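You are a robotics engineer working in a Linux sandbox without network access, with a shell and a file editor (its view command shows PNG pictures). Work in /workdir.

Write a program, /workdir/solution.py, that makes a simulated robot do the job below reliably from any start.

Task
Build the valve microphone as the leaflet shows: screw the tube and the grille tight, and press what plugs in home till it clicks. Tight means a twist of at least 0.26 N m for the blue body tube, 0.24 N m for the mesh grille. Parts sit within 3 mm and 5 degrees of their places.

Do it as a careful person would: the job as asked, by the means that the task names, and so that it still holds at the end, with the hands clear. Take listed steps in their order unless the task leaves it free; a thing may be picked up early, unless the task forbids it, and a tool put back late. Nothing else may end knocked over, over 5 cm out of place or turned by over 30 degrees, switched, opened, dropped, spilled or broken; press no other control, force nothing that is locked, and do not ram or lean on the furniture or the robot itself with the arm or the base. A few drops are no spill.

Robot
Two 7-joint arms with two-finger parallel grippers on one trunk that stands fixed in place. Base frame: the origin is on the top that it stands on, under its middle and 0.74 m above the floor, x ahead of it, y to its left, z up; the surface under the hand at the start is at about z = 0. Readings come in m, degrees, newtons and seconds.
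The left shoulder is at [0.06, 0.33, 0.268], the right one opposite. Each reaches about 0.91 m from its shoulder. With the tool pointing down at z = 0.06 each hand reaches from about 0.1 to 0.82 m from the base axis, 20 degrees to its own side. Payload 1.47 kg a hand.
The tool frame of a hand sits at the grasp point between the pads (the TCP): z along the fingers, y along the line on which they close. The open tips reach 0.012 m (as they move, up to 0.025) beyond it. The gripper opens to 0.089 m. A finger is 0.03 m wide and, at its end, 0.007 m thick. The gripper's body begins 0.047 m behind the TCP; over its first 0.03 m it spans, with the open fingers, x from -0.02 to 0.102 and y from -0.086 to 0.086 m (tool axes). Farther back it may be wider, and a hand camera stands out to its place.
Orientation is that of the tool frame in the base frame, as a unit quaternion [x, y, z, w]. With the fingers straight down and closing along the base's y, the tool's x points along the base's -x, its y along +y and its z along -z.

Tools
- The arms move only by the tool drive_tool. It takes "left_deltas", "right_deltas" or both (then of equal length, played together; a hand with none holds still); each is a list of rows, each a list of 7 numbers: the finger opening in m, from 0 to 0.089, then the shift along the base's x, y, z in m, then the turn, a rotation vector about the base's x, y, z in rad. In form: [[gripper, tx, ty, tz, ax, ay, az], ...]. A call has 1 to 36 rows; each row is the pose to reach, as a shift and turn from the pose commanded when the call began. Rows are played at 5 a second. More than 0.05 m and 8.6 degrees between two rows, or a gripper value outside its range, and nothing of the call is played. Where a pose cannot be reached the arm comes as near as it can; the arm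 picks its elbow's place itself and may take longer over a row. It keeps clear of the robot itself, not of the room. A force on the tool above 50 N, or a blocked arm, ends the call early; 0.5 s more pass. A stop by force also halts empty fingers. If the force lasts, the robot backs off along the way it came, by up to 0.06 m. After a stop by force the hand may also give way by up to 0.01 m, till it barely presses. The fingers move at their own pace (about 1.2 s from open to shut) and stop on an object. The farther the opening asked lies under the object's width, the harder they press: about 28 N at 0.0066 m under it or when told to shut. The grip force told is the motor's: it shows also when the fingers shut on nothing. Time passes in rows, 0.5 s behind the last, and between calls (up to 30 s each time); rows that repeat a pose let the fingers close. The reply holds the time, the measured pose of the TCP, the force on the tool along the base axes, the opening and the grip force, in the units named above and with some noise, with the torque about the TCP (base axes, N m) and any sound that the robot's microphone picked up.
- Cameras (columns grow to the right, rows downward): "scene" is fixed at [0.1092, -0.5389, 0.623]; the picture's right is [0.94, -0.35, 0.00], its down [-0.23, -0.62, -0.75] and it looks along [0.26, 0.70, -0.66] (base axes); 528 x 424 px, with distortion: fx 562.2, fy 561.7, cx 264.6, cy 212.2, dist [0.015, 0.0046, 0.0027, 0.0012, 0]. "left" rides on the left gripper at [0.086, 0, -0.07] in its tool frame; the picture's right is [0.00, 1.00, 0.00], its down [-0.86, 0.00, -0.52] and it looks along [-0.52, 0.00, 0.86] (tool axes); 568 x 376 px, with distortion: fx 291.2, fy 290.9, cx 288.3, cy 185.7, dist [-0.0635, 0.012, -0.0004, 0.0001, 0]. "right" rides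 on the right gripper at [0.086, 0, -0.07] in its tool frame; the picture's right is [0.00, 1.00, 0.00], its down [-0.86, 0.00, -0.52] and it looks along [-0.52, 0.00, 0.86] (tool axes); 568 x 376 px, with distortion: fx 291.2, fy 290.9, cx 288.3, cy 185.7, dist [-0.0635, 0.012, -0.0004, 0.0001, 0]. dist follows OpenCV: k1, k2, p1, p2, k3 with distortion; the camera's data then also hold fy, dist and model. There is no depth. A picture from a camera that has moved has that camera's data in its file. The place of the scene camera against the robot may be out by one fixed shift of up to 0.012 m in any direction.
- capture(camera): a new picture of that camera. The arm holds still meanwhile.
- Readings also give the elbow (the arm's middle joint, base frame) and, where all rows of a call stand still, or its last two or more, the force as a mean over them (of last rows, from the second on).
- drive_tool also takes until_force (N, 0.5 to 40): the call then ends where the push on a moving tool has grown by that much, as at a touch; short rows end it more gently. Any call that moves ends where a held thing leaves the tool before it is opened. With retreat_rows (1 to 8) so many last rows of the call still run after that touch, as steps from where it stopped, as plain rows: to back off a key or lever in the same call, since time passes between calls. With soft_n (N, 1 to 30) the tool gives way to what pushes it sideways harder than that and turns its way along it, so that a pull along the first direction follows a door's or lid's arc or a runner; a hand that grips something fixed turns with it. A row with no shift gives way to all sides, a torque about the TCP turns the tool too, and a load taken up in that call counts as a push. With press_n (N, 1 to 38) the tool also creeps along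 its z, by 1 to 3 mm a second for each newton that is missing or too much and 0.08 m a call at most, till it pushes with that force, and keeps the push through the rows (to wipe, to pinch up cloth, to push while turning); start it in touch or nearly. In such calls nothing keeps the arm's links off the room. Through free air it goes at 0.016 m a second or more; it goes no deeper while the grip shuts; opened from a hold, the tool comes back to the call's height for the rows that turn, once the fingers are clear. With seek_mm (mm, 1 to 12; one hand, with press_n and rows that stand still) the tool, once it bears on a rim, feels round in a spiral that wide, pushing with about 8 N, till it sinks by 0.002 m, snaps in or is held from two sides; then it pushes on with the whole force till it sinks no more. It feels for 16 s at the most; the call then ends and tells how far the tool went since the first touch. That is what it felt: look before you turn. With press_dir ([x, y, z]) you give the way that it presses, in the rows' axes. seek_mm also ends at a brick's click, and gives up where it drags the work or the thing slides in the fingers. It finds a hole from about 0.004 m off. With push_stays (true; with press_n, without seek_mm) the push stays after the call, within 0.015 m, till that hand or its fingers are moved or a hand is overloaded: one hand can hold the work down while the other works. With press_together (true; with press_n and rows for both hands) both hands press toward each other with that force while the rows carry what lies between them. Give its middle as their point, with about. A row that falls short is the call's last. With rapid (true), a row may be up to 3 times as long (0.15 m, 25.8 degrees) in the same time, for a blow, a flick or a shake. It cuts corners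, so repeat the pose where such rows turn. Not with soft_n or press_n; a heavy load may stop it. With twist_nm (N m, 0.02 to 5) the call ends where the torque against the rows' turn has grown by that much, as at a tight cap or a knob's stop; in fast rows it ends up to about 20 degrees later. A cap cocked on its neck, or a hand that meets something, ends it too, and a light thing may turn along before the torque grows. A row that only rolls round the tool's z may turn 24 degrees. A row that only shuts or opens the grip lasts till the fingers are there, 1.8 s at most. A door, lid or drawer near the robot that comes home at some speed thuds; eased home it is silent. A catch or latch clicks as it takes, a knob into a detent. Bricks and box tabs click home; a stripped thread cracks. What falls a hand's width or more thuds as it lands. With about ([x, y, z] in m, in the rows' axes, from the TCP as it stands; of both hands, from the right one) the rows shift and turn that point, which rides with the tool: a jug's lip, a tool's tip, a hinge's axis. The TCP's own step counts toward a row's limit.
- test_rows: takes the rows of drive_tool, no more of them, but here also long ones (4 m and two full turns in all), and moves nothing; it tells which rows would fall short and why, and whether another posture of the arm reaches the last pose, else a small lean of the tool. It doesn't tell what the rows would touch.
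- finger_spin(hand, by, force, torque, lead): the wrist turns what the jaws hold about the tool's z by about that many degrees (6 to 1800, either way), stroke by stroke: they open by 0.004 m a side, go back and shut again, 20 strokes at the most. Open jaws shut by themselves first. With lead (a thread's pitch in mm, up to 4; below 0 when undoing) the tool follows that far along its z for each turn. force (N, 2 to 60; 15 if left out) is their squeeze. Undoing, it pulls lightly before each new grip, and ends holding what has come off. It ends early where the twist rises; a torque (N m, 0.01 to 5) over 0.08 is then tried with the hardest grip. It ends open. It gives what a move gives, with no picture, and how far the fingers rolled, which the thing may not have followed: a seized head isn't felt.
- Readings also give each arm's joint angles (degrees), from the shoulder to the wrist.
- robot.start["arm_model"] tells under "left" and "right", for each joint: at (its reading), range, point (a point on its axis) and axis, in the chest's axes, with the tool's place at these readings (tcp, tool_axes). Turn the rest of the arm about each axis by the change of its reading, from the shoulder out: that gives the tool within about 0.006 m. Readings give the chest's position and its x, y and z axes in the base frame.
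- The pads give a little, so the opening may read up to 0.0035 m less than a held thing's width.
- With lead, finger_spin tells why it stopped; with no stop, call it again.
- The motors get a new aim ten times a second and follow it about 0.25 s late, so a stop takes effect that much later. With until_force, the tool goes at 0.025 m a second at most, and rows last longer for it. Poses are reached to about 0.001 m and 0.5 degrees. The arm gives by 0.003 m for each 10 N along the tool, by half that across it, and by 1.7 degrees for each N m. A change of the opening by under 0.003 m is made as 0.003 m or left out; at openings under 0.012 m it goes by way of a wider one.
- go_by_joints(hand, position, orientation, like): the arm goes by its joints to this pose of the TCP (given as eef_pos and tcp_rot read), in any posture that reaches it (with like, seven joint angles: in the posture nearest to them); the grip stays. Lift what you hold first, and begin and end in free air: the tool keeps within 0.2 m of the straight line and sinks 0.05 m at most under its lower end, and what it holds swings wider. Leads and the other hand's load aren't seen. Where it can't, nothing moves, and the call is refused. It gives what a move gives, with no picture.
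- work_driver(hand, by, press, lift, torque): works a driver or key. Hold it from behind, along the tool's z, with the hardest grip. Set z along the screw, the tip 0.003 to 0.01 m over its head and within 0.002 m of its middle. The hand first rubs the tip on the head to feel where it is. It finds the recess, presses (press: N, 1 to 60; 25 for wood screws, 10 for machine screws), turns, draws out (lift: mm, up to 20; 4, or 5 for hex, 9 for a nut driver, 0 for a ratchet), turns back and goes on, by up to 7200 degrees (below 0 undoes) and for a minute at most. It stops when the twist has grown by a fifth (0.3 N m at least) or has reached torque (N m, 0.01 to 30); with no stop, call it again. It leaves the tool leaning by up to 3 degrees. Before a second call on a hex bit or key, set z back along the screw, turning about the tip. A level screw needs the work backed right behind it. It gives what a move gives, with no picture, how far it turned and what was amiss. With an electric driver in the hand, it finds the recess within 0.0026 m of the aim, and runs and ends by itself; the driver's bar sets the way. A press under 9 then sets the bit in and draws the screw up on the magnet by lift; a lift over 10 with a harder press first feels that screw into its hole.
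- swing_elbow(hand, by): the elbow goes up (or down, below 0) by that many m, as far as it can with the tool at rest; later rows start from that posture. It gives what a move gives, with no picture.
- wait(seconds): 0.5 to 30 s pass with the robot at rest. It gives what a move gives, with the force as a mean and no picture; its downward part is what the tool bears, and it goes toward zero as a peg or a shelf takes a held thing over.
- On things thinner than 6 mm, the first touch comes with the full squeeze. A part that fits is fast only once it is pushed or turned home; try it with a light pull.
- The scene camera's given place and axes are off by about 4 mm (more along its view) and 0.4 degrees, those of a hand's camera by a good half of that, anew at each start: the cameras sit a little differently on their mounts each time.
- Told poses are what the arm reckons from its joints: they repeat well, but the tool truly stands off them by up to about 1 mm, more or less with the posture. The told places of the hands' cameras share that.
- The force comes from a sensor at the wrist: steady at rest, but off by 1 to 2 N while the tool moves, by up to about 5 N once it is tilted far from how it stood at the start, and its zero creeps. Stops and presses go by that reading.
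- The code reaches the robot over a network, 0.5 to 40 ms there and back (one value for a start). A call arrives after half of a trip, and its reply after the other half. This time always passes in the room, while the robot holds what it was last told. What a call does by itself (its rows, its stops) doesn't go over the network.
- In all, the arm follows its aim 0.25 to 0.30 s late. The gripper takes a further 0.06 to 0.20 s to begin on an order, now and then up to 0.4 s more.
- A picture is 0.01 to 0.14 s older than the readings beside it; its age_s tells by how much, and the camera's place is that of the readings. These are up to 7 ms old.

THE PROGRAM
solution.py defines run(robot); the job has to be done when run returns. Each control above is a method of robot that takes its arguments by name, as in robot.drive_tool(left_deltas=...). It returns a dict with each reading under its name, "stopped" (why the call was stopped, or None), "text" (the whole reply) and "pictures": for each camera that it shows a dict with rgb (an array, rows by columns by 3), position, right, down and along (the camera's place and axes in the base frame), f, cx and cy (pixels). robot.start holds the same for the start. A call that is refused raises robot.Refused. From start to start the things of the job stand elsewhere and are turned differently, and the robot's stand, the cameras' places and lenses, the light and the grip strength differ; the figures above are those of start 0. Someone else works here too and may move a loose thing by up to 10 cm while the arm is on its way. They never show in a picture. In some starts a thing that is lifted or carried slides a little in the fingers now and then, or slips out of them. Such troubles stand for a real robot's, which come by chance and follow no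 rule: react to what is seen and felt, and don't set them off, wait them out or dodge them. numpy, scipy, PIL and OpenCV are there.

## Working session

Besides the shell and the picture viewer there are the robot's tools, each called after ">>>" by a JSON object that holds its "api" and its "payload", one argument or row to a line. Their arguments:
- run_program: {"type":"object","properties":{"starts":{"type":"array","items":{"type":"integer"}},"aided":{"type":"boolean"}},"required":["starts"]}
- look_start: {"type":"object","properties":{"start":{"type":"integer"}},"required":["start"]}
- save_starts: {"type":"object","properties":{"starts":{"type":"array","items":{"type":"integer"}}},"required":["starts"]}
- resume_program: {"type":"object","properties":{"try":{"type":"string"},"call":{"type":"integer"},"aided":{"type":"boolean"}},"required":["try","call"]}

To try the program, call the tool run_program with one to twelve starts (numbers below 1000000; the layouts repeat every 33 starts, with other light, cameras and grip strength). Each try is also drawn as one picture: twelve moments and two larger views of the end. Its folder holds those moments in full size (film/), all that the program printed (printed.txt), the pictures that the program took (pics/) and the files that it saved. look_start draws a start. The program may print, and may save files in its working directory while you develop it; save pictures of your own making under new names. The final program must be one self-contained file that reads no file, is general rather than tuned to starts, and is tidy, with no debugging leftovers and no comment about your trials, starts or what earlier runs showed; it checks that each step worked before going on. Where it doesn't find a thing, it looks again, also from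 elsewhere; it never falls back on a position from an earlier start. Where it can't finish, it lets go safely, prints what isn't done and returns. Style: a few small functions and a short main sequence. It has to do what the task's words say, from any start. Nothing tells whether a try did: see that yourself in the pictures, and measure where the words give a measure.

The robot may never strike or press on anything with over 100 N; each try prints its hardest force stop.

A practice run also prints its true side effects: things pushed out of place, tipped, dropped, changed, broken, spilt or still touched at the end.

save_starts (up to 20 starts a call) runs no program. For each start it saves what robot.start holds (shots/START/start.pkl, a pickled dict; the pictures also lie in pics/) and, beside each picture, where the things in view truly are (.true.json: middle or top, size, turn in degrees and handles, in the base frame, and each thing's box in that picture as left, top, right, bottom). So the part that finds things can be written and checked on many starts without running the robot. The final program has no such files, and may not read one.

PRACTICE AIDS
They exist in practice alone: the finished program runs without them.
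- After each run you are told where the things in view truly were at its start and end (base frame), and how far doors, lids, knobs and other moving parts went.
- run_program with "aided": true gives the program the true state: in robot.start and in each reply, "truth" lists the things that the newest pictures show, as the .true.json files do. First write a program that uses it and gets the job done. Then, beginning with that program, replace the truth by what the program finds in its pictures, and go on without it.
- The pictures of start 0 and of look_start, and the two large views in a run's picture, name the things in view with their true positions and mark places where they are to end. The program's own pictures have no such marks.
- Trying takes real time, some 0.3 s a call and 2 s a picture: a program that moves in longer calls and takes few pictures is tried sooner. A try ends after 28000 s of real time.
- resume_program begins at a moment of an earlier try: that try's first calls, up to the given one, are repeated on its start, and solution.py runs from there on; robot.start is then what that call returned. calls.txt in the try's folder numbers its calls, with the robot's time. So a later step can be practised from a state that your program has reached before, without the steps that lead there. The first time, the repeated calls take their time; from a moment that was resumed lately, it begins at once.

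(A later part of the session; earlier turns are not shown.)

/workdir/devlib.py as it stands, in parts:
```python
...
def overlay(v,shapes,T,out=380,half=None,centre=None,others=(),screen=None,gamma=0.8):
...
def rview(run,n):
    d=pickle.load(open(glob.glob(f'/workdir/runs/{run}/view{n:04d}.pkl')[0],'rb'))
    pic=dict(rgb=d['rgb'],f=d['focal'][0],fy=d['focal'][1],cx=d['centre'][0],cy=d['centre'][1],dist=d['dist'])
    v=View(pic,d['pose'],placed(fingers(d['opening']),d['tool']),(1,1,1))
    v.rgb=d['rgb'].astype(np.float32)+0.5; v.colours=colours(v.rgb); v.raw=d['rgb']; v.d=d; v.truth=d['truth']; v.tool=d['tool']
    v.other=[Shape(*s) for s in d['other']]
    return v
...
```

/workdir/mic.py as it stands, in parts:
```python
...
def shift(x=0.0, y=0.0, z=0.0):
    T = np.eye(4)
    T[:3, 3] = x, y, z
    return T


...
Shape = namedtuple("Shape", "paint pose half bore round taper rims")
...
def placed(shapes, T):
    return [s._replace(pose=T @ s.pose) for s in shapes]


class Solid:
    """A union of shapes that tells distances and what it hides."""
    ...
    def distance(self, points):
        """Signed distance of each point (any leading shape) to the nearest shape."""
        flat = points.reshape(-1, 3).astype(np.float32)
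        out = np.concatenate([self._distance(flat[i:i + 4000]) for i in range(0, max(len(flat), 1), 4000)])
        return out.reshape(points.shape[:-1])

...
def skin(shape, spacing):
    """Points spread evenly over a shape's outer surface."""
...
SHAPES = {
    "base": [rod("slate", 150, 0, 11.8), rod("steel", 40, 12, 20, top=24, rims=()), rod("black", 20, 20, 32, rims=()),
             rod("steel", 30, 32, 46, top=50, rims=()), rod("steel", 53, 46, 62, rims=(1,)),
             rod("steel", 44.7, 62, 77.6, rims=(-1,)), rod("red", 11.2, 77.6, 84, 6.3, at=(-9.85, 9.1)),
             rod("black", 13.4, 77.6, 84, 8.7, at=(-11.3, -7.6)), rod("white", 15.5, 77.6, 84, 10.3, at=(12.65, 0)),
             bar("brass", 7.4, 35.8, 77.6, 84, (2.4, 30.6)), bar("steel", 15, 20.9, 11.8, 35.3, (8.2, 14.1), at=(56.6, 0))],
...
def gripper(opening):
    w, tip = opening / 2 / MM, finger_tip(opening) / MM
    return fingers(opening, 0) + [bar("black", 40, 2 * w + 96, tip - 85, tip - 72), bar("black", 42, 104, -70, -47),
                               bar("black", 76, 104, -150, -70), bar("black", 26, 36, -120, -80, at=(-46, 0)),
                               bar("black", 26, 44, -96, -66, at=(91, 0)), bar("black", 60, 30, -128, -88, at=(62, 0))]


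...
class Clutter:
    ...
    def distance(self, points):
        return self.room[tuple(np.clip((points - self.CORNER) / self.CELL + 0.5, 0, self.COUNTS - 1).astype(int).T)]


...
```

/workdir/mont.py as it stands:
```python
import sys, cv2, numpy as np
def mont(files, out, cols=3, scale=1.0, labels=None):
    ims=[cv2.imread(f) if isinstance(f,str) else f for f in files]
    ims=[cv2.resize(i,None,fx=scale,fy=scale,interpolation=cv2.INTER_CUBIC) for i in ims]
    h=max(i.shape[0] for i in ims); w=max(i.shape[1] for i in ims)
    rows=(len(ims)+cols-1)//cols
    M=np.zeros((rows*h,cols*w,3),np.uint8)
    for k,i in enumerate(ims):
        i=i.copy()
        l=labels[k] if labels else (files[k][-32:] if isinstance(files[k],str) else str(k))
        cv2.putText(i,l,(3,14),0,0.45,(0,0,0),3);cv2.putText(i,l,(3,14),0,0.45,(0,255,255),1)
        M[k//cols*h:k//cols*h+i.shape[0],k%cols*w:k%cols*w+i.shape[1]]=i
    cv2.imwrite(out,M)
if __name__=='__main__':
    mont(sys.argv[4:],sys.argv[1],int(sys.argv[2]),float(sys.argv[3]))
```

```bash
cd /workdir; export OMP_NUM_THREADS=1; cat > t95.py <<'E'
import pickle, sys, glob, re
from mic import *
for f,dz in (('runs/041_start128/view1372.pkl',-0.021),):
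    v=pickle.load(open(f,'rb'))
    own=placed(gripper(v['opening']),v['tool'])
    other=[Shape(*s) for s in v['other']] if 'Shape' in globals() else None
    other=placed(other,shift(z=dz))
    for i,s in enumerate(own):
        d=Solid(other[:12]).distance(skin(s,0.004)); print(i, round(d.min()*1000))
E
python t95.py; d=runs/041_start131; grep -n "TROUBLE\|entered pop\|sought pop\|relate pop\|^base\|found base" $d/log.txt | cut -c1-250; n=$(grep -n "entered pop" $d/log.txt | head -1 | cut -d: -f1); sed -n "$n,+90p" $d/log.txt | awk 'NR%6==2' | cut -c1-170; sed -n '/^def turn_base/,/^def /p' src/40_finding.py
```

```text
0 41
1 70
2 42
3 72
4 47
5 78
6 50
7 43
8 43
9 107
10 20
11 43
62:found base 0.65 c=[208.9 212.4  41.7] tilt=0.0 TRUE [208. 212.  42.] tilt=0 yaw=-173.0
92:base 0.69 [-0.35 -0.91 -0.27] c=[208.6 211.6  41.2] tilt=0.0 TRUE [208. 212.  42.] tilt=0 yaw=-173.0
104:base 0.65 [ 0.96 -0.61 -0.14] c=[209.3 174.4  41. ] tilt=0.0 TRUE [208. 174.  42.] tilt=0 yaw=-172.0
1040:base 0.40 [-0.28 -1.58  0.35] c=[207.6 172.   41.3] tilt=0.2 TRUE [208. 174.  42.] tilt=0 yaw=-172.0
1052:base c=[207.6 172.   41.3] tilt=0.2 TRUE [208. 173.  42.] tilt=0 yaw=-171.0
1355:base 0.49 [-0.34 -1.02  0.09] c=[207.8 173.3  42.9] tilt=0.3 TRUE [208. 173.  42.] tilt=0 yaw=-171.0
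1368:base c=[207.8 173.3  42.9] tilt=0.3 TRUE [208. 173.  42.] tilt=0 yaw=-171.0
1579:relate pop screen [0.35 0.43 0.42 0.61] [ 0.09 -0.09 -0.3 ] [-0.63 -0.03 -0.05] [ 0.56 -0.49 -1.42] [ 0.07  0.21 -0.09] [ 0.94 -0.28 -1.12] c=[197.6 228.7 206.7] tilt=1.9 TRUE [197. 229. 208.] tilt=5 yaw=-170.0
1587:relate pop screen [0.34 0.43 0.4  0.61] [-0.04 -0.02 -0.07] [ 1.19  0.11 -0.04] [ 0.47 -0.1  -0.11] [-0.02  0.11 -0.07] [ 1.11 -0.22 -0.95] c=[200.2 229.8 197.7] tilt=1.9 TRUE [199. 230. 198.] tilt=4 yaw=-170.0
1594:entered pop screen 16.09 c=[199.7 228.9 192.1] tilt=0.5 TRUE [198. 229. 193.] tilt=5 yaw=-170.0
1685:TROUBLE the pop screen did not go in
1740:found base 0.48 c=[206.2 173.7  42. ] tilt=0.0 TRUE [208. 173.  42.] tilt=0 yaw=-171.0
1764:relate pop screen [0.36 0.43 0.41 0.6 ] [ 0.22 -0.06 -0.66] [-0.25  0.02 -0.03] [ 0.79 -0.97  0.29] [-0.02  0.24 -0.45] [ 1.1  -0.39 -0.53] c=[198.  228.2 204. ] tilt=1.4 TRUE [197. 229. 206.] tilt=6 yaw=-170.0
1772:relate pop screen [0.36 0.42 0.41 0.62] [ 0.04  0.03 -0.1 ] [-0.75  0.02  0.  ] [-0.04  0.39  0.18] [-0.07  0.09  0.17] [ 1.12 -0.09 -0.29] c=[200.4 230.  198.1] tilt=0.3 TRUE [199. 230. 200.] tilt=5 yaw=-170.0
1781:entered pop screen 13.97 c=[199.8 229.3 190.8] tilt=0.4 TRUE [199. 230. 193.] tilt=5 yaw=-170.0
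1872:TROUBLE the pop screen did not go in
1935:found base 0.38 c=[210.1 172.8  42.3] tilt=0.3 TRUE [208. 173.  42.] tilt=0 yaw=-171.0
1965:relate pop screen [0.34 0.44 0.57 0.58] [ 0.06 -0.13 -0.28] [-1.78  0.04 -0.08] [-0.83 -0.59  1.06] [ 0.06 -0.27 -0.47] [ 1.53 -0.91  0.45] c=[197.2 229.6 201.7] tilt=6.8 TRUE [198. 230. 201.] tilt=8 yaw=-170.0
1973:relate pop screen [0.34 0.47 0.56 0.57] [ 0.05 -0.02 -0.14] [-0.23 -0.11 -0.13] [-0.36 -0.17 -0.21] [ 0.12 -0.01 -0.14] [ 0.77 -0.63  0.02] c=[199.2 228.3 198.4] tilt=0.2 TRUE [200. 229. 198.] tilt=2 yaw=-171.0
1982:entered pop screen 13.78 c=[199.6 227.6 191.6] tilt=0.3 TRUE [200. 228. 191.] tilt=2 yaw=-170.0
1995:sought pop screen 12 51 12.14 c=[199.5 227.3 189.9] tilt=0.4 TRUE [200. 228. 189.] tilt=2 yaw=-170.0
  #1180 t=1890.0 drive_tool left_deltas=4x[70.   -0.13  0.15 -0.43  0.03  0.03  0.  ] -> p=[202.4 213.6 209.9] F=[-0.76  0.14 -0.53] M=[ 0.04 -0.1  -0.08] w=81.5 g=27.8 
  #1186 t=1897.9 drive_tool left_deltas=4x[70.   -0.64  0.09  0.05 -0.   -0.   -0.  ] -> p=[202.  214.4 209.7] F=[-0.64 -0.4   1.99] M=[ 0.04 -0.08 -0.08] w=81.5 g=28.0 
  #1192 t=1905.8 drive_tool left_deltas=4x[70.   -0.11  0.6   0.2  -0.01 -0.02 -0.  ] -> p=[202.8 215.  209.6] F=[-1.01  0.02 -0.52] M=[ 0.03 -0.1  -0.08] w=81.5 g=27.8 
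  #1198 t=1913.8 drive_tool left_deltas=4x[70.    0.12 -0.7   0.05 -0.   -0.   -0.  ] -> p=[201.  213.2 209.8] F=[0.23 1.01 2.04] M=[ 0.15 -0.18 -0.09] w=81.5 g=27.8 
  #1204 t=1921.7 drive_tool left_deltas=4x[70.    0.32  0.59  0.11 -0.01 -0.01 -0.  ] -> p=[203.1 213.2 209.5] F=[-2.32  0.29  2.2 ] M=[ 0.04 -0.01 -0.05] w=81.5 g=27.8 
  #1210 t=1929.6 drive_tool left_deltas=4x[70.   -0.68 -0.16 -0.01  0.    0.    0.  ] -> p=[201.4 215.1 209.8] F=[0.46 0.11 1.86] M=[ 0.06 -0.21 -0.1 ] w=81.5 g=27.4 
  #1216 t=1937.6 drive_tool left_deltas=4x[70.   -0.12  0.14 -0.4   0.03  0.03  0.  ] -> p=[200.9 212.7 209.5] F=[-1.14  0.54  1.85] M=[ 0.11 -0.08 -0.08] w=81.5 g=28.3 
  #1222 t=1945.5 drive_tool left_deltas=4x[70.    0.39  0.58 -0.01  0.    0.    0.  ] -> p=[203.5 212.8 209.6] F=[-1.71 -0.3   1.65] M=[-0.01 -0.07 -0.08] w=81.5 g=27.8 
  #1228 t=1953.4 drive_tool left_deltas=4x[70.   -0.67  0.06  0.06 -0.   -0.   -0.  ] -> p=[202.1 215.9 209.6] F=[ 0.7  -0.26  2.25] M=[ 0.04 -0.25 -0.11] w=81.5 g=27.8 
  #1234 t=1961.3 drive_tool left_deltas=4x[70.   -0.11  0.13 -0.36  0.03  0.03  0.  ] -> p=[199.6 213.4 209.5] F=[-0.5   1.03  2.06] M=[ 0.12 -0.2  -0.12] w=81.5 g=27.7 
  #1240 t=1969.3 drive_tool left_deltas=4x[70.    0.72 -0.15  0.11 -0.01 -0.01 -0.  ] -> p=[202.5 212.2 209.6] F=[-1.6   0.4  -0.07] M=[ 0.   -0.17 -0.12] w=81.5 g=27.5 
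  #1246 t=1977.2 drive_tool left_deltas=4x[70.   -0.15  0.17 -0.49  0.03  0.04  0.01] -> p=[204.8 213.3 209.6] F=[-1.51  0.66  2.12] M=[ 0.1  -0.12 -0.1 ] w=81.5 g=28.1 
  #1252 t=1985.1 drive_tool left_deltas=4x[70.    0.01 -0.01  0.03 -0.   -0.   -0.  ] -> p=[204.  215.2 209.5] F=[-0.46 -0.76  1.95] M=[ 0.   -0.22 -0.12] w=81.5 g=28.1 
  #1258 t=1993.0 drive_tool left_deltas=4x[70.   -0.12  0.14 -0.39  0.03  0.03  0.  ] -> p=[203.7 215.9 209.6] F=[-1.41  0.43  2.08] M=[ 0.09 -0.15 -0.11] w=81.5 g=28.0 
  #1264 t=2001.0 drive_tool left_deltas=4x[70.    0.02 -0.02  0.05 -0.   -0.   -0.  ] -> p=[203.8 215.8 209.6] F=[-1.52  0.82  2.07] M=[ 0.09 -0.14 -0.11] w=81.5 g=28.3 
def turn_base(T, views, built):
    """The pose of the base, which stands near T and bears these shapes, from all the ways that it may be turned."""
    views = [v for v in views if v.shows(v.project(T[None, :3, 3] + 0.05 * UP), 20)[0]]
    if not views:
        return T
    plain = [s for s in built if s.round and norm(s.pose[:2, 3]) < 0.005]
    marks = [s for s in built if not s.round or norm(s.pose[:2, 3]) >= 0.005]
    T, _ = fit(plain, T, views, (4, 4, 0.3, 0, 0, 0))

    def merit(pose):
        contrast = np.concatenate([Sight(v, marks, inv(v.pose) @ pose, v.fingers + placed(plain, T), 2).contrast.max(1) for v in views])
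        return (contrast ** 2 / (contrast ** 2 + 0.04)).sum() / (len(contrast) + 5)

    return fit(built, max((T @ turn("z", yaw) for yaw in range(0, 360, 4)), key=merit), views, (2, 2, 0.3, 0, 0, 3), reaches=(4, 2))[0]
```

```bash
cd /workdir; d=runs/041_start131; sed -n '/CHECKPOINT .* pop screen/,/entered pop/p' $d/log.txt | grep -v "go_by\|drive_tool\|wait\|route" | cut -c1-230 | head -50; cat t88.py; cat devlib.py
```

```text
== CHECKPOINT 1125 pop screen cpu=203
fitting ('left', 0.0) ('right', 0.0)
choices pop screen ('left', np.float64(3.57), 2.67, (81, 30), 81) ('right', np.float64(4.25), 2.67, (81, -30), 81)
vantage left 1.60 [-0.13  0.02  0.16] 0.00
  #1132 capture left
looked for pop screen 0.49 c=[ 322.7 -130.5   61.5] tilt=0.3 TRUE [ 320. -130.   62.] tilt=0 yaw=-90.0
choices pop screen ('left', np.float64(3.58), 2.67, (81, 30), 81) ('right', np.float64(4.26), 2.67, (81, -30), 81)
  #1139 capture left
seen pop screen 0.62 0.60 2 c=[ 321.5 -130.4   61.7] tilt=0.2 c=[ 321.2 -129.9   61. ] tilt=0.4 TRUE [ 320. -130.   62.] tilt=0 yaw=-90.0
choices pop screen ('left', np.float64(3.59), 2.67, (81, 30), 81)
  #1143 capture left
seen pop screen 0.65 0.72 3 c=[ 321.3 -130.1   61.1] tilt=0.3 c=[ 321.2 -129.8   61.2] tilt=0.2 TRUE [ 320. -130.   62.] tilt=0 yaw=-90.0
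  #1150 capture left
in hand pop screen 0.47 c=[ 322.6 -129.8   88.2] tilt=0.6 c=[ 322.  -129.9   91.3] tilt=0.3 0.48 TRUE [ 320. -130.   91.] tilt=0 yaw=-90.0
seat pop screen [  0.04 100.  ]
== CHECKPOINT 1150 held cpu=205
  #1158 capture left
vantage right 2.43 [ 0.22 -0.04  0.05] 0.00
  #1168 capture right
in hand pop screen 0.37 c=[197.8 228.9 207. ] tilt=1.5 c=[198.  228.5 204.6] tilt=0.0 0.66 TRUE [197. 229. 208.] tilt=5 yaw=-170.0
relate pop screen [0.35 0.43 0.42 0.61] [ 0.09 -0.09 -0.3 ] [-0.63 -0.03 -0.05] [ 0.56 -0.49 -1.42] [ 0.07  0.21 -0.09] [ 0.94 -0.28 -1.12] c=[197.6 228.7 206.7] tilt=1.9 TRUE [197. 229. 208.] tilt=5 yaw=-170.0
  #1172 capture left
  #1174 capture right
in hand pop screen 0.36 c=[199.9 229.7 197.7] tilt=0.8 c=[199.8 229.6 197.5] tilt=0.5 0.64 TRUE [199. 230. 198.] tilt=4 yaw=-170.0
relate pop screen [0.34 0.43 0.4  0.61] [-0.04 -0.02 -0.07] [ 1.19  0.11 -0.04] [ 0.47 -0.1  -0.11] [-0.02  0.11 -0.07] [ 1.11 -0.22 -0.95] c=[200.2 229.8 197.7] tilt=1.9 TRUE [199. 230. 198.] tilt=4 yaw=-170.0
== CHECKPOINT 1176 presented cpu=209
entered pop screen 16.09 c=[199.7 228.9 192.1] tilt=0.5 TRUE [198. 229. 193.] tilt=5 yaw=-170.0
from devlib import *
import sys
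ims=[]
for a in sys.argv[1:]:
    run,n=a.split(':'); v=rview(run,int(n))
    im=cv2.resize(v.raw[...,::-1],None,fx=1.15,fy=1.15,interpolation=cv2.INTER_CUBIC)
    ims.append((255*(im/255.)**0.8).astype(np.uint8))
if len(ims)%2: ims.append(0*ims[0])
cv2.imwrite('v/a.png',np.vstack([np.hstack(ims[k:k+2]) for k in range(0,len(ims),2)]))
import pickle,cv2,numpy as np,time,glob
from mic import *
from mont import mont
np.set_printoptions(precision=2,suppress=True,linewidth=200)
def toolpose(w,h):
    T=shift(*w[h+'_eef_pos']); T[:3,:3]=Rotation.from_quat(w[h+'_tcp_rot']).as_matrix(); return T
def campose(p):
    T=shift(*p['position']); T[:3,:3]=Rotation.from_matrix(np.c_[p['right'],p['down'],p['along']]).as_matrix(); return T
def mkview(e,white=(1,1,1),mode='cam',mount=EYE):
    n,h,az,el,r=e; p=r['pictures'][h]; C=campose(p)
    if mode=='tool': C=toolpose(r['w'],h)@CAMERA
    w=r['w'][h+'_opening'] if 'w' in r else 0.0887
    v=View(p,C@mount,placed(fingers(w),C@inv(CAMERA)),white); v.raw=p['rgb']; v.hand=h; v.name=n; v.truth={t['name']:t for t in r.get('truth',[])}; v.tool=C@inv(CAMERA); v.opening=w
    return v
def overlay(v,shapes,T,out=380,half=None,centre=None,others=(),screen=None,gamma=0.8):
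    s=Sight(v,shapes,inv(v.pose)@T,(v.fingers if screen is None else screen)+list(others),2)
    if len(s.at)<2: return np.zeros((out,out,3),np.uint8)
    u=(s.at.min(0)+s.at.max(0))/2 if centre is None else v.project(np.array([centre]))[0]
    half=half or (np.ptp(s.at,axis=0).max()*0.6+3); k=out/(2*half)
    M=np.array([[-k,0,out/2+k*u[0]],[0,-k,out/2+k*u[1]]])
    im=cv2.warpAffine(v.raw[...,::-1].copy(),M,(out,out),flags=cv2.INTER_CUBIC); im=(255*(im/255.)**gamma).astype(np.uint8)
    for p in s.at@M[:,:2].T+M[:,2]: cv2.circle(im,(int(p[0]*16),int(p[1]*16)),14,(0,255,0),-1,cv2.LINE_AA,4)
    return im
TN={'transformer':'copper transformer','capacitor':'red capacitor','valve':'glass valve','circuit board':'circuit board','rubber ring':'rubber ring','tube':'blue body tube','brass ring':'brass ring','capsule':'gold capsule','grille':'mesh grille','post':'metal post','pop screen':'pop screen','base':'microphone base'}
MOUNTS=pickle.load(open('/workdir/mounts.pkl','rb'))
def views(run,idx=None):
    s=int(run.split('start')[1]); L=pickle.load(open(f'/workdir/runs/{run}/log.pkl','rb'))
    return [mkview(L[i],white=cast(s,L[i][1]),mount=nudge(EYE,MOUNTS[s,L[i][1]])) for i in (range(len(L)) if idx is None else idx)]
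def extent(shapes):
    pts=np.concatenate([skin(s,0.001) for s in shapes]); return (pts.min(0)+pts.max(0))/2
def from_truth(name,t,shapes=None):
    shapes=shapes or SHAPES[name]; c=inv(shift(*extent(shapes))); out=[]
    for k in range(4):
        if t['tilt']<30 or t['tilt']>150: out.append(shift(*t['centre'])@turn('z',t['yaw']+90*k)@turn('y',t['tilt'])@c)
        else: out.append(shift(*t['centre'])@turn('z',t['yaw']+90*k)@turn('y',t['tilt'])@c)
    return out
def best_from_truth(name,V,shapes=None,doubt=(1,1,1,2,2,3)):
    t=[v.truth[TN[name]] for v in V if TN[name] in v.truth][0]; shapes=shapes or SHAPES[name]
    res=[fit(shapes,T,V,doubt,reaches=(6,3,2)) for T in from_truth(name,t,shapes)]
    return max(res,key=lambda r:r[1].mean())

import functools
@functools.lru_cache(None)
def cast(s,h): return colour_cast(pickle.load(open(f'/workdir/shots/{s}/start.pkl','rb'))['pictures'][h])

BASE=SHAPES['base']; TN.update({'beige board':'beige parts board','purple board':'purple parts board'})

def rview(run,n):
    d=pickle.load(open(glob.glob(f'/workdir/runs/{run}/view{n:04d}.pkl')[0],'rb'))
    pic=dict(rgb=d['rgb'],f=d['focal'][0],fy=d['focal'][1],cx=d['centre'][0],cy=d['centre'][1],dist=d['dist'])
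    v=View(pic,d['pose'],placed(fingers(d['opening']),d['tool']),(1,1,1))
    v.rgb=d['rgb'].astype(np.float32)+0.5; v.colours=colours(v.rgb); v.raw=d['rgb']; v.d=d; v.truth=d['truth']; v.tool=d['tool']
    v.other=[Shape(*s) for s in d['other']]
    return v
def crop(v,centre,half,out=380,gamma=0.8):
    u=v.project(np.array([centre]))[0]; k=out/(2*half)
    M=np.array([[-k,0,out/2+k*u[0]],[0,-k,out/2+k*u[1]]])
    im=cv2.warpAffine(v.raw[...,::-1].copy(),M,(out,out),flags=cv2.INTER_CUBIC); return (255*(im/255.)**gamma).astype(np.uint8)
import re
def view_numbers(run,pattern):
    """numbers of the views taken just before notes that match"""
    out=[];last=[]
    for l in open(glob.glob(f'/workdir/runs/{run}/log.txt')[0]):
        m=re.match(r'  #(\d+) capture',l)
        if m: last=(last+[int(m.group(1))])[-3:]
        elif re.search(pattern,l): out.append((list(last),l.strip()))
    return out
```

```bash
cd /workdir; cat > t96.py <<'E'
from devlib import *
import sys
run=sys.argv[1]; ims=[]
for n in sys.argv[2:]:
    v=rview(run,int(n)); d=v.d
    own=rview(run,int(sys.argv[2])).d if d['load'] is None else d
    if d['load']: last=d
    T=last['tool']@last['held']
    ims.append(overlay(v,SHAPES[last['load']],T,out=480))
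cv2.imwrite('v/a.png',mont(ims,2) if False else np.vstack([np.hstack(ims[k:k+2]) for k in range(0,len(ims),2)]))
E
python t96.py 041_start131 1158 1168 1172 1174
```

```text
(no output)
```

View /workdir/v/a.png

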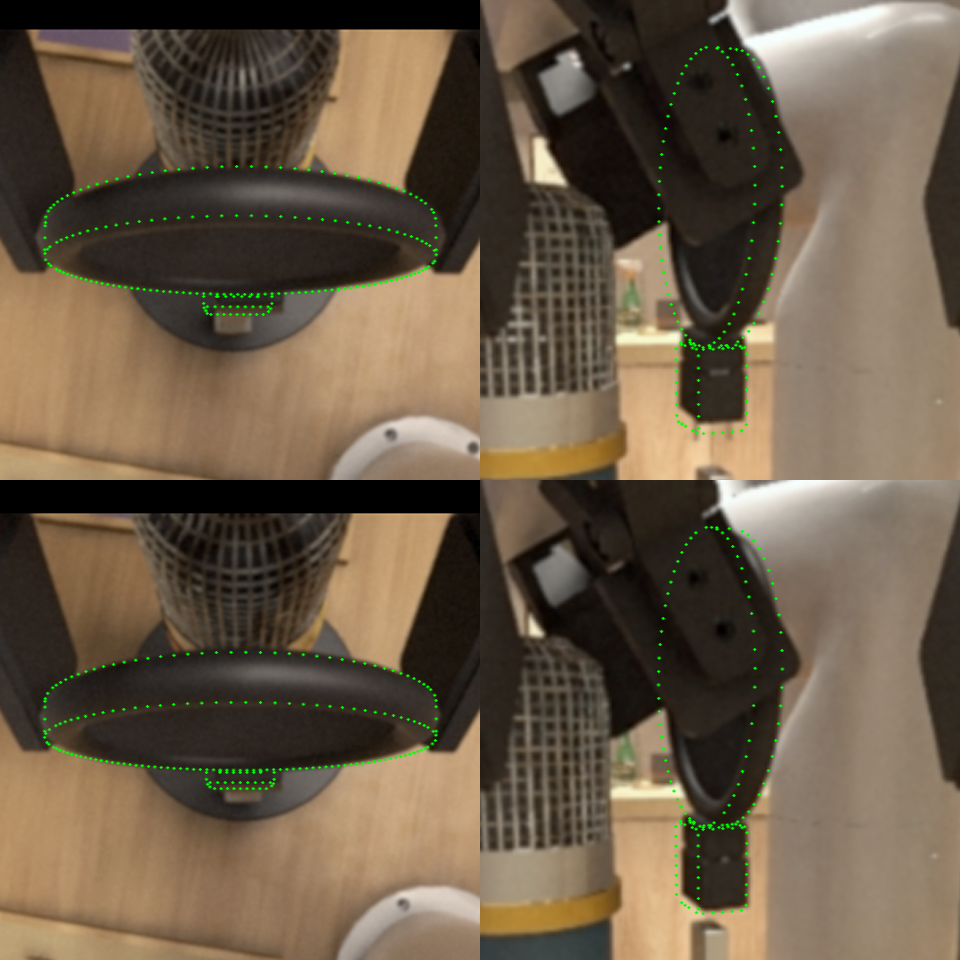

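```bash
cd /workdir; grep -h "entered pop screen" runs/03[5-9]_*/log.txt runs/04*/log.txt | sed 's/.*TRUE//' | grep -o "tilt=[0-9]*" | sort | uniq -c; echo; grep -h "entered capsule" runs/03[5-9]_*/log.txt runs/04*/log.txt | sed 's/.*TRUE//' | grep -o "tilt=[0-9]*" | sort | uniq -c; grep -h "TROUBLE" runs/03[7-9]_*/log.txt runs/041*/log.txt | sort | uniq -c | sort -rn; grep -h "sought pop" runs/03[5-9]_*/log.txt runs/04*/log.txt | awk '{print $4}' | sort -n | tr '\n' ' '; sed -n '/^def refit/,/^def [a-z_]*(.*\n/p' src/30_vision.py | head -40
```

```text
     16 tilt=0
     16 tilt=1
      6 tilt=2
      4 tilt=3
      1 tilt=4
      2 tilt=5

      9 tilt=0
     24 tilt=1
      1 tilt=15
      6 tilt=2
      1 tilt=20
      3 tilt=3
      2 tilt=4
      1 tilt=5
      1 tilt=6
      1 tilt=7
      1 tilt=8
      1 tilt=9
      8 TROUBLE the right hand met something on its way
      5 TROUBLE the left hand met something on its way
      5 TROUBLE no hand reaches the circuit board
      4 TROUBLE no hand can bring the post to its place
      3 TROUBLE the post did not click home
      3 TROUBLE the pop screen did not go in
      3 TROUBLE the fingers did not close on the post as they should
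      3 TROUBLE the circuit board slipped from the fingers
      3 TROUBLE the capsule is not where it was
      2 TROUBLE the valve is not where it was
      2 TROUBLE the transformer or the base doesn't show where it should
      2 TROUBLE the post slipped from the fingers
      2 TROUBLE the fingers did not close on the capacitor as they should
      2 TROUBLE the capsule did not click home
      2 TROUBLE the brass ring slipped from the fingers
      1 TROUBLE the valve slipped from the fingers
      1 TROUBLE the valve did not go in
      1 TROUBLE the transformer slipped from the fingers
      1 TROUBLE the right arm did not get where it should
      1 TROUBLE the post did not go in
      1 TROUBLE the pop screen did not click home
      1 TROUBLE the left arm was stopped on its way
      1 TROUBLE the left arm finds no way
      1 TROUBLE the left arm did not get where it should
      1 TROUBLE the grille is not where it was
      1 TROUBLE the grille did not get tight
      1 TROUBLE the fingers did not close on the transformer as they should
      1 TROUBLE the fingers did not close on the grille as they should
      1 TROUBLE the fingers did not close on the circuit board as they should
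      1 TROUBLE the circuit board is not where it was
      1 TROUBLE the circuit board did not go in
      1 TROUBLE the capacitor is not where it was
      1 TROUBLE the base or a part on it is not where it was
      1 TROUBLE no hand reaches the valve
0 0 0 0 0 0 0 0 0 0 0 0 0 0 0 0 0 0 0 0 0 0 1 2 2 3 3 3 3 4 4 4 6 6 10 11 12 15 36 43 43 66 def refit(shapes, T, views, doubt, others=(), pivot=None):
    """Like fit, for a thing that may also have moved much farther in the ways that it is most in doubt."""
    near = fit(shapes, T, views, doubt, others, pivot=pivot)
    far = fit(shapes, T, views, [4 * d if d > 1 else d for d in doubt], others, (26, 12, 6, 3, 2), pivot=pivot)
    return far if far[1] > 1.3 * near[1] + 0.03 else near


def spans(*doubts):
    return np.concatenate([np.r_[np.array(d[:3]) * MM, np.radians(d[3:])] for d in doubts]) + 1e-7


def middle_of(shapes):
    return np.average([s.pose[:3, 3] for s in shapes], axis=0, weights=[s.half.prod() for s in shapes])
```

```bash
cd /workdir; for f in runs/03[5-9]_*/log.txt runs/04*/log.txt; do grep "relate capsule\|entered capsule\|sought capsule\|pressed capsule\|TROUBLE the capsule did" $f | awk -v f=$f '{a[NR]=$0} END{for(i=1;i<=NR;i++) if (a[i] ~ /^entered.*TRUE.*tilt=([4-9]|[12][0-9]) /) {print f; for(j=i-1;j<=i+3;j++) print "   " a[j]}}'; done | sed 's/\] \[.*\] c=/] c=/' | cut -c1-170
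```

```text
runs/035_start13/log.txt
   relate capsule [0.47 0.52 0.5  0.59] c=[205.7 -44.4 200.7] tilt=0.3 TRUE [206. -43. 200.] tilt=6 yaw=-8.0
   entered capsule 2.48 c=[205.7 -43.7 189.2] tilt=0.5 TRUE [206. -42. 188.] tilt=6 yaw=-8.0
   sought capsule 0 59 2.48 c=[205.7 -43.7 189.2] tilt=0.5 TRUE [206. -42. 188.] tilt=6 yaw=-8.0
   pressed capsule 16.96 -0.29 c=[205.4 -42.6 186.5] tilt=0.2 TRUE [206. -41. 186.] tilt=3 yaw=-8.0
   
runs/035_start19/log.txt
   relate capsule [0.46 0.37 0.5  0.55] c=[244.5 217.4 201.4] tilt=0.6 TRUE [246. 217. 200.] tilt=8 yaw=-95.0
   entered capsule 7.69 c=[243.5 217.7 195.5] tilt=0.6 TRUE [245. 217. 194.] tilt=8 yaw=-95.0
   sought capsule 70 17 5.09 c=[242.9 219.7 192.9] tilt=0.6 TRUE [244. 219. 192.] tilt=9 yaw=-95.0
   pressed capsule 33.19 -4.98 c=[243.9 218.8 182.9] tilt=1.4 TRUE [245. 219. 186.] tilt=6 yaw=-94.0
   TROUBLE the capsule did not click home
runs/035_start19/log.txt
   relate capsule [0.46 0.4  0.46 0.55] c=[242.3 218.1 202.1] tilt=2.1 TRUE [243. 218. 201.] tilt=8 yaw=-96.0
   entered capsule 7.38 c=[242.8 217.4 195.3] tilt=0.6 TRUE [244. 217. 194.] tilt=9 yaw=-96.0
   sought capsule 62 17 5.31 c=[242.  219.1 193.3] tilt=0.6 TRUE [243. 219. 192.] tilt=9 yaw=-96.0
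   pressed capsule 35.18 -1.35 c=[244.5 219.2 186.6] tilt=0.6 TRUE [245. 219. 187.] tilt=6 yaw=-96.0
   TROUBLE the capsule did not click home
runs/035_start19/log.txt
   relate capsule [0.42 0.43 0.59 0.55] c=[242.8 217.6 202. ] tilt=0.3 TRUE [244. 217. 201.] tilt=6 yaw=-94.0
   entered capsule 6.88 c=[244.2 217.4 195.1] tilt=0.6 TRUE [245. 217. 194.] tilt=7 yaw=-94.0
   TROUBLE the capsule did not go in
   relate capsule [0.47 0.47 0.52 0.47] c=[247.  216.2 206.5] tilt=0.4 TRUE [247. 216. 206.] tilt=0 yaw=-94.0
   relate capsule [0.48 0.46 0.53 0.48] c=[244.3 216.2 200.6] tilt=0.7 TRUE [245. 216. 200.] tilt=0 yaw=-94.0
runs/035_start2/log.txt
   relate capsule [0.68 0.57 0.44 0.49] c=[269.8 225.9 201.1] tilt=1.1 TRUE [270. 227. 200.] tilt=3 yaw=171.0
   entered capsule 6.36 c=[270.  226.2 193.7] tilt=0.3 TRUE [270. 227. 193.] tilt=4 yaw=172.0
   sought capsule 11 53 4.73 c=[269.  225.9 192.1] tilt=0.5 TRUE [269. 227. 191.] tilt=5 yaw=171.0
   pressed capsule 16.00 -0.71 c=[269.3 225.2 186.6] tilt=0.3 TRUE [269. 226. 186.] tilt=2 yaw=172.0
   
runs/037_start17/log.txt
   relate capsule [0.48 0.53 0.43 0.57] c=[291.5 -51.1 201.6] tilt=1.4 TRUE [293. -52. 200.] tilt=2 yaw=-82.0
   entered capsule 7.43 c=[291.6 -51.1 195.8] tilt=0.6 TRUE [293. -51. 194.] tilt=4 yaw=-83.0
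   sought capsule 22 44 4.93 c=[290.2 -51.7 193.3] tilt=0.4 TRUE [291. -52. 192.] tilt=3 yaw=-83.0
   pressed capsule 17.42 -0.73 c=[290.9 -52.2 187.6] tilt=0.6 TRUE [292. -53. 186.] tilt=3 yaw=-83.0
   
runs/038_start19/log.txt
   relate capsule [0.42 0.53 0.46 0.49] c=[275.  217.5 200.6] tilt=1.6 TRUE [275. 218. 202.] tilt=6 yaw=-97.0
   entered capsule 6.05 c=[273.9 216.8 192.6] tilt=0.8 TRUE [274. 217. 194.] tilt=5 yaw=-97.0
   sought capsule 9 52 4.51 c=[274.4 215.  191. ] tilt=0.7 TRUE [274. 215. 192.] tilt=5 yaw=-97.0
   pressed capsule 15.78 -1.89 c=[274.2 214.8 184.6] tilt=0.9 TRUE [274. 216. 186.] tilt=5 yaw=-97.0
   
runs/038_start31/log.txt
   relate capsule [0.36 0.62 0.05 0.58] c=[205.9   2.4 202.6] tilt=1.4 TRUE [211.   4. 207.] tilt=19 yaw=-71.0
   entered capsule -1.91 c=[205.    2.9 185. ] tilt=0.3 TRUE [210.   4. 190.] tilt=20 yaw=-72.0
   sought capsule 0 59 -1.91 c=[205.    2.9 185. ] tilt=0.3 TRUE [210.   4. 190.] tilt=20 yaw=-72.0
   pressed capsule 21.22 -5.19 c=[205.    2.2 181.7] tilt=1.5 TRUE [210.   3. 187.] tilt=19 yaw=-71.0
   TROUBLE the capsule did not click home
runs/038_start31/log.txt
   relate capsule [0.04 0.53 0.27 0.57] c=[205.4   2.  201.3] tilt=2.8 TRUE [215.   6. 206.] tilt=18 yaw=-71.0
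   entered capsule -1.69 c=[205.5   2.  185.4] tilt=0.6 TRUE [216.   6. 190.] tilt=15 yaw=-72.0
   sought capsule 0 59 -1.69 c=[205.5   2.  185.4] tilt=0.6 TRUE [216.   6. 190.] tilt=15 yaw=-72.0
   pressed capsule -0.04 -5.89 c=[205.3   1.1 181.2] tilt=0.6 TRUE [216.   5. 186.] tilt=15 yaw=-72.0
   TROUBLE the capsule did not click home
```

```bash
cd /workdir; d=runs/041_start111; sed -n '/CHECKPOINT .* valve/,/CHECKPOINT .* held/p' $d/log.txt | grep -v "go_by\|drive_tool\|wait\|route\|capture" | grep "valve\|TROUBLE" | cut -c1-200 | head -40;  sed -n '/CHECKPOINT .* capsule/,/CHECKPOINT .* held/p' $d/log.txt | grep "capsule\|TROUBLE" | cut -c1-200 | head -20; echo; d=runs/041_start103; grep -B12 -A3 "TROUBLE" $d/log.txt | grep -v "go_by\|wait\|route\|capture" | cut -c1-220
```

```text
== CHECKPOINT 281 valve cpu=56
TROUBLE no hand reaches the valve
found valve 0.35 c=[547.3  39.3   9.6] tilt=95.6 TRUE [253. 486.  17.] tilt=90 yaw=-6.0
choices valve ('left', np.float64(16.06), 1.62, (16, 90), 16) ('right', np.float64(12.73), 1.62, (16, 90), 16)
looked for valve 0.22 c=[553.2  37.2   8.2] tilt=90.8 TRUE [253. 486.  17.] tilt=90 yaw=-6.0
choices valve ('left', np.float64(19.77), 5.07, (16, -66), 16) ('right', np.float64(17.48), 5.07, (16, -66), 16)
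moved valve 0.13 c=[555.5  39.3   8.2] tilt=90.8 TRUE [253. 486.  17.] tilt=90 yaw=-6.0
choices valve ('left', np.float64(19.77), 5.07, (16, -66), 16) ('right', np.float64(17.48), 5.07, (16, -66), 16)
looked for valve 0.29 c=[536.3  44.4   8.1] tilt=89.6 TRUE [253. 486.  17.] tilt=90 yaw=-6.0
TROUBLE the valve is not where it was
found valve 0.46 c=[ 111.7 -482.1    8.6] tilt=92.4 TRUE [253. 486.  17.] tilt=90 yaw=-6.0
choices valve ('right', np.float64(13.95), 3.5, (16, -66), 16)
looked for valve 0.31 c=[  -0.2 -508.7    8. ] tilt=90.0 TRUE [253. 486.  17.] tilt=90 yaw=-6.0
TROUBLE the valve is not where it was
found valve 0.43 c=[254.3 485.3   8.3] tilt=91.1 TRUE [253. 486.  17.] tilt=90 yaw=-6.0
choices valve ('left', np.float64(2.82), 1.38, (16, 90), 16)
looked for valve 0.51 c=[250.3 486.6  10. ] tilt=97.2 TRUE [253. 486.  17.] tilt=90 yaw=-6.0
choices valve ('left', np.float64(1.65), 0.82, (16, 90), 16)
seen valve 0.44 0.37 2 c=[252.7 487.2  11.4] tilt=101.2 c=[253.  492.1   8.7] tilt=92.5 TRUE [253. 486.  17.] tilt=90 yaw=-6.0
choices valve ('left', np.float64(1.26), 0.25, (16, 90), 16)
seen valve 0.36 0.35 3 c=[253.1 487.3  11.6] tilt=102.0 c=[253.2 492.8   9.6] tilt=95.5 TRUE [253. 486.  17.] tilt=90 yaw=-6.0
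in hand valve 0.34 c=[260.  480.1  43.2] tilt=95.3 c=[259.4 479.8  40.2] tilt=102.0 0.03 TRUE [260. 478.  45.] tilt=90 yaw=-5.0
hand over valve 0.01 (16, 0) 2.21 [0.35 0.03 0.11]
in hand valve 0.48 c=[360.4  12.7 112.1] tilt=45.2 c=[361.2  11.3 111.9] tilt=49.5 0.26 TRUE [362.  13. 114.] tilt=45 yaw=106.0
in hand valve 0.41 c=[361.5  15.1 113.8] tilt=44.0 c=[360.9  15.3 113.4] tilt=45.0 0.32 TRUE [363.  13. 114.] tilt=45 yaw=106.0
seat valve [1.31 3.52 5.18]
== CHECKPOINT 830 capsule cpu=206
choices capsule ('left', np.float64(3.59), 2.83, (32, -75), 32) ('right', np.float64(5.35), 2.83, (32, -75), 32)
looked for capsule 0.44 c=[ 297.4 -218.8   29.4] tilt=1.7 TRUE [ 324. -247.   11.] tilt=76 yaw=174.0
choices capsule ('left', np.float64(5.97), 1.5, (32, -14), 32) ('right', np.float64(6.2), 2.17, (32, -45), 32)
moved capsule 0.06 c=[ 297.5 -224.8   29.3] tilt=0.2 TRUE [ 324. -247.   11.] tilt=76 yaw=174.0
choices capsule ('left', np.float64(5.97), 1.5, (32, -14), 32) ('right', np.float64(6.2), 2.17, (32, -45), 32)
looked for capsule 0.42 c=[ 297.4 -220.8   29.8] tilt=8.2 TRUE [ 324. -247.   11.] tilt=76 yaw=174.0
choices capsule ('left', np.float64(3.58), 0.6, (32, 0), 32) ('right', np.float64(5.83), 2.17, (32, 45), 32)
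moved capsule 0.13 c=[ 296.7 -225.8   29.4] tilt=10.2 TRUE [ 324. -247.   11.] tilt=76 yaw=174.0
TROUBLE the capsule is not where it was
found capsule 0.62 c=[ 324.3 -248.8   10.6] tilt=75.5 TRUE [ 324. -247.   11.] tilt=76 yaw=174.0
choices capsule ('left', np.float64(4.96), 2.83, (32, 75), 32) ('right', np.float64(5.13), 2.83, (32, -75), 32)
looked for capsule 0.31 c=[ 323.3 -246.6   10.7] tilt=75.2 TRUE [ 324. -247.   11.] tilt=76 yaw=174.0
choices capsule ('left', np.float64(5.55), 2.83, (32, 75), 32) ('right', np.float64(6.12), 5.0, 'loose', 32)
seen capsule 0.32 0.33 2 c=[ 323.3 -246.8   11.1] tilt=74.8 c=[ 323.3 -247.5   10.6] tilt=75.7 TRUE [ 324. -247.   11.] tilt=76 yaw=174.0
choices capsule ('left', np.float64(4.0), 2.83, (32, 75), 32)
seen capsule 0.23 0.33 3 c=[ 323.3 -246.9   11.3] tilt=74.7 c=[ 323.2 -247.4   10.7] tilt=75.1 TRUE [ 324. -247.   11.] tilt=76 yaw=174.0
in hand capsule 0.33 c=[ 323.7 -247.2   39.7] tilt=74.6 c=[ 323.6 -247.4   40.7] tilt=74.7 -0.12 TRUE [ 325. -247.   40.] tilt=76 yaw=173.0
seat capsule [1.03 2.14]

  #62 t=127.7 drive_tool left_deltas=2x[18.3  -6.74  1.07 -7.19  0.01  0.02  0.01] until_force=8 -> p=[206.  351.9  59.4] F=[0.3 0.3 0.2] M=[-0.04  0.03  0.09] w=18.5 g=0.0 
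  #63 t=129.4 drive_tool left_deltas=3x[40.5  0.   0.   0.   0.   0.   0. ] -> p=[206.  351.9  59.4] F=[0.38 0.42 0.27] M=[-0.03  0.02  0.09] w=40.4 g=0.2 
seen transformer 0.80 0.78 3 c=[171.2 356.5  16.3] tilt=91.4 c=[171.3 356.7  16. ] tilt=90.6 TRUE [171. 357.  16.] tilt=90 yaw=-9.0
  #66 t=131.7 drive_tool left_deltas=2x[40.5  -7.01  0.85 -6.88 -0.34  0.09 -0.34] until_force=8 -> p=[198.8 352.8  52.6] F=[ 0.4 -0.2  0.2] M=[0.02 0.05 0.04] w=40.4 g=0.1 
  #67 t=134.4 drive_tool left_deltas=11x[ 40.5  -13.81   1.94 -14.22  -0.05  -0.09  -0.21] until_force=3.5 -> p=[185.3 354.7  38.5] F=[0.5 0.1 0.1] M=[-0.01  0.06  0.06] w=40.4 g=0.1 
  #68 t=136.5 drive_tool left_deltas=3x[17.5  0.   0.   0.   0.   0.   0. ] -> p=[185.3 354.6  38.2] F=[0.35 0.29 0.14] M=[-0.05  0.06  0.11] w=22.4 g=15.2 
TROUBLE the fingers did not close on the transformer as they should
  #69 t=137.8 drive_tool left_deltas=3x[30.4  0.   0.   0.   0.   0.   0. ] -> p=[185.4 354.6  38.2] F=[ 0.17  0.46 -0.04] M=[-0.03  0.02  0.08] w=30.4 g=0.2 
  #70 t=139.6 drive_tool left_deltas=6x[30.4  0.   0.  24.6  0.   0.   0. ] until_force=8 -> p=[185.7 354.6  63. ] F=[ 0.3  0.  -0.2] M=[0.   0.08 0.05] w=30.4 g=0.1 
  #71 t=140.8 drive_tool left_deltas=2x[30.4   7.   -1.01  7.07  0.    0.    0.  ] until_force=8 -> p=[191.9 353.6  70.3] F=[ 0.   0.2 -0.1] M=[-0.03  0.04  0.07] w=30.4 g=0.1 
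```

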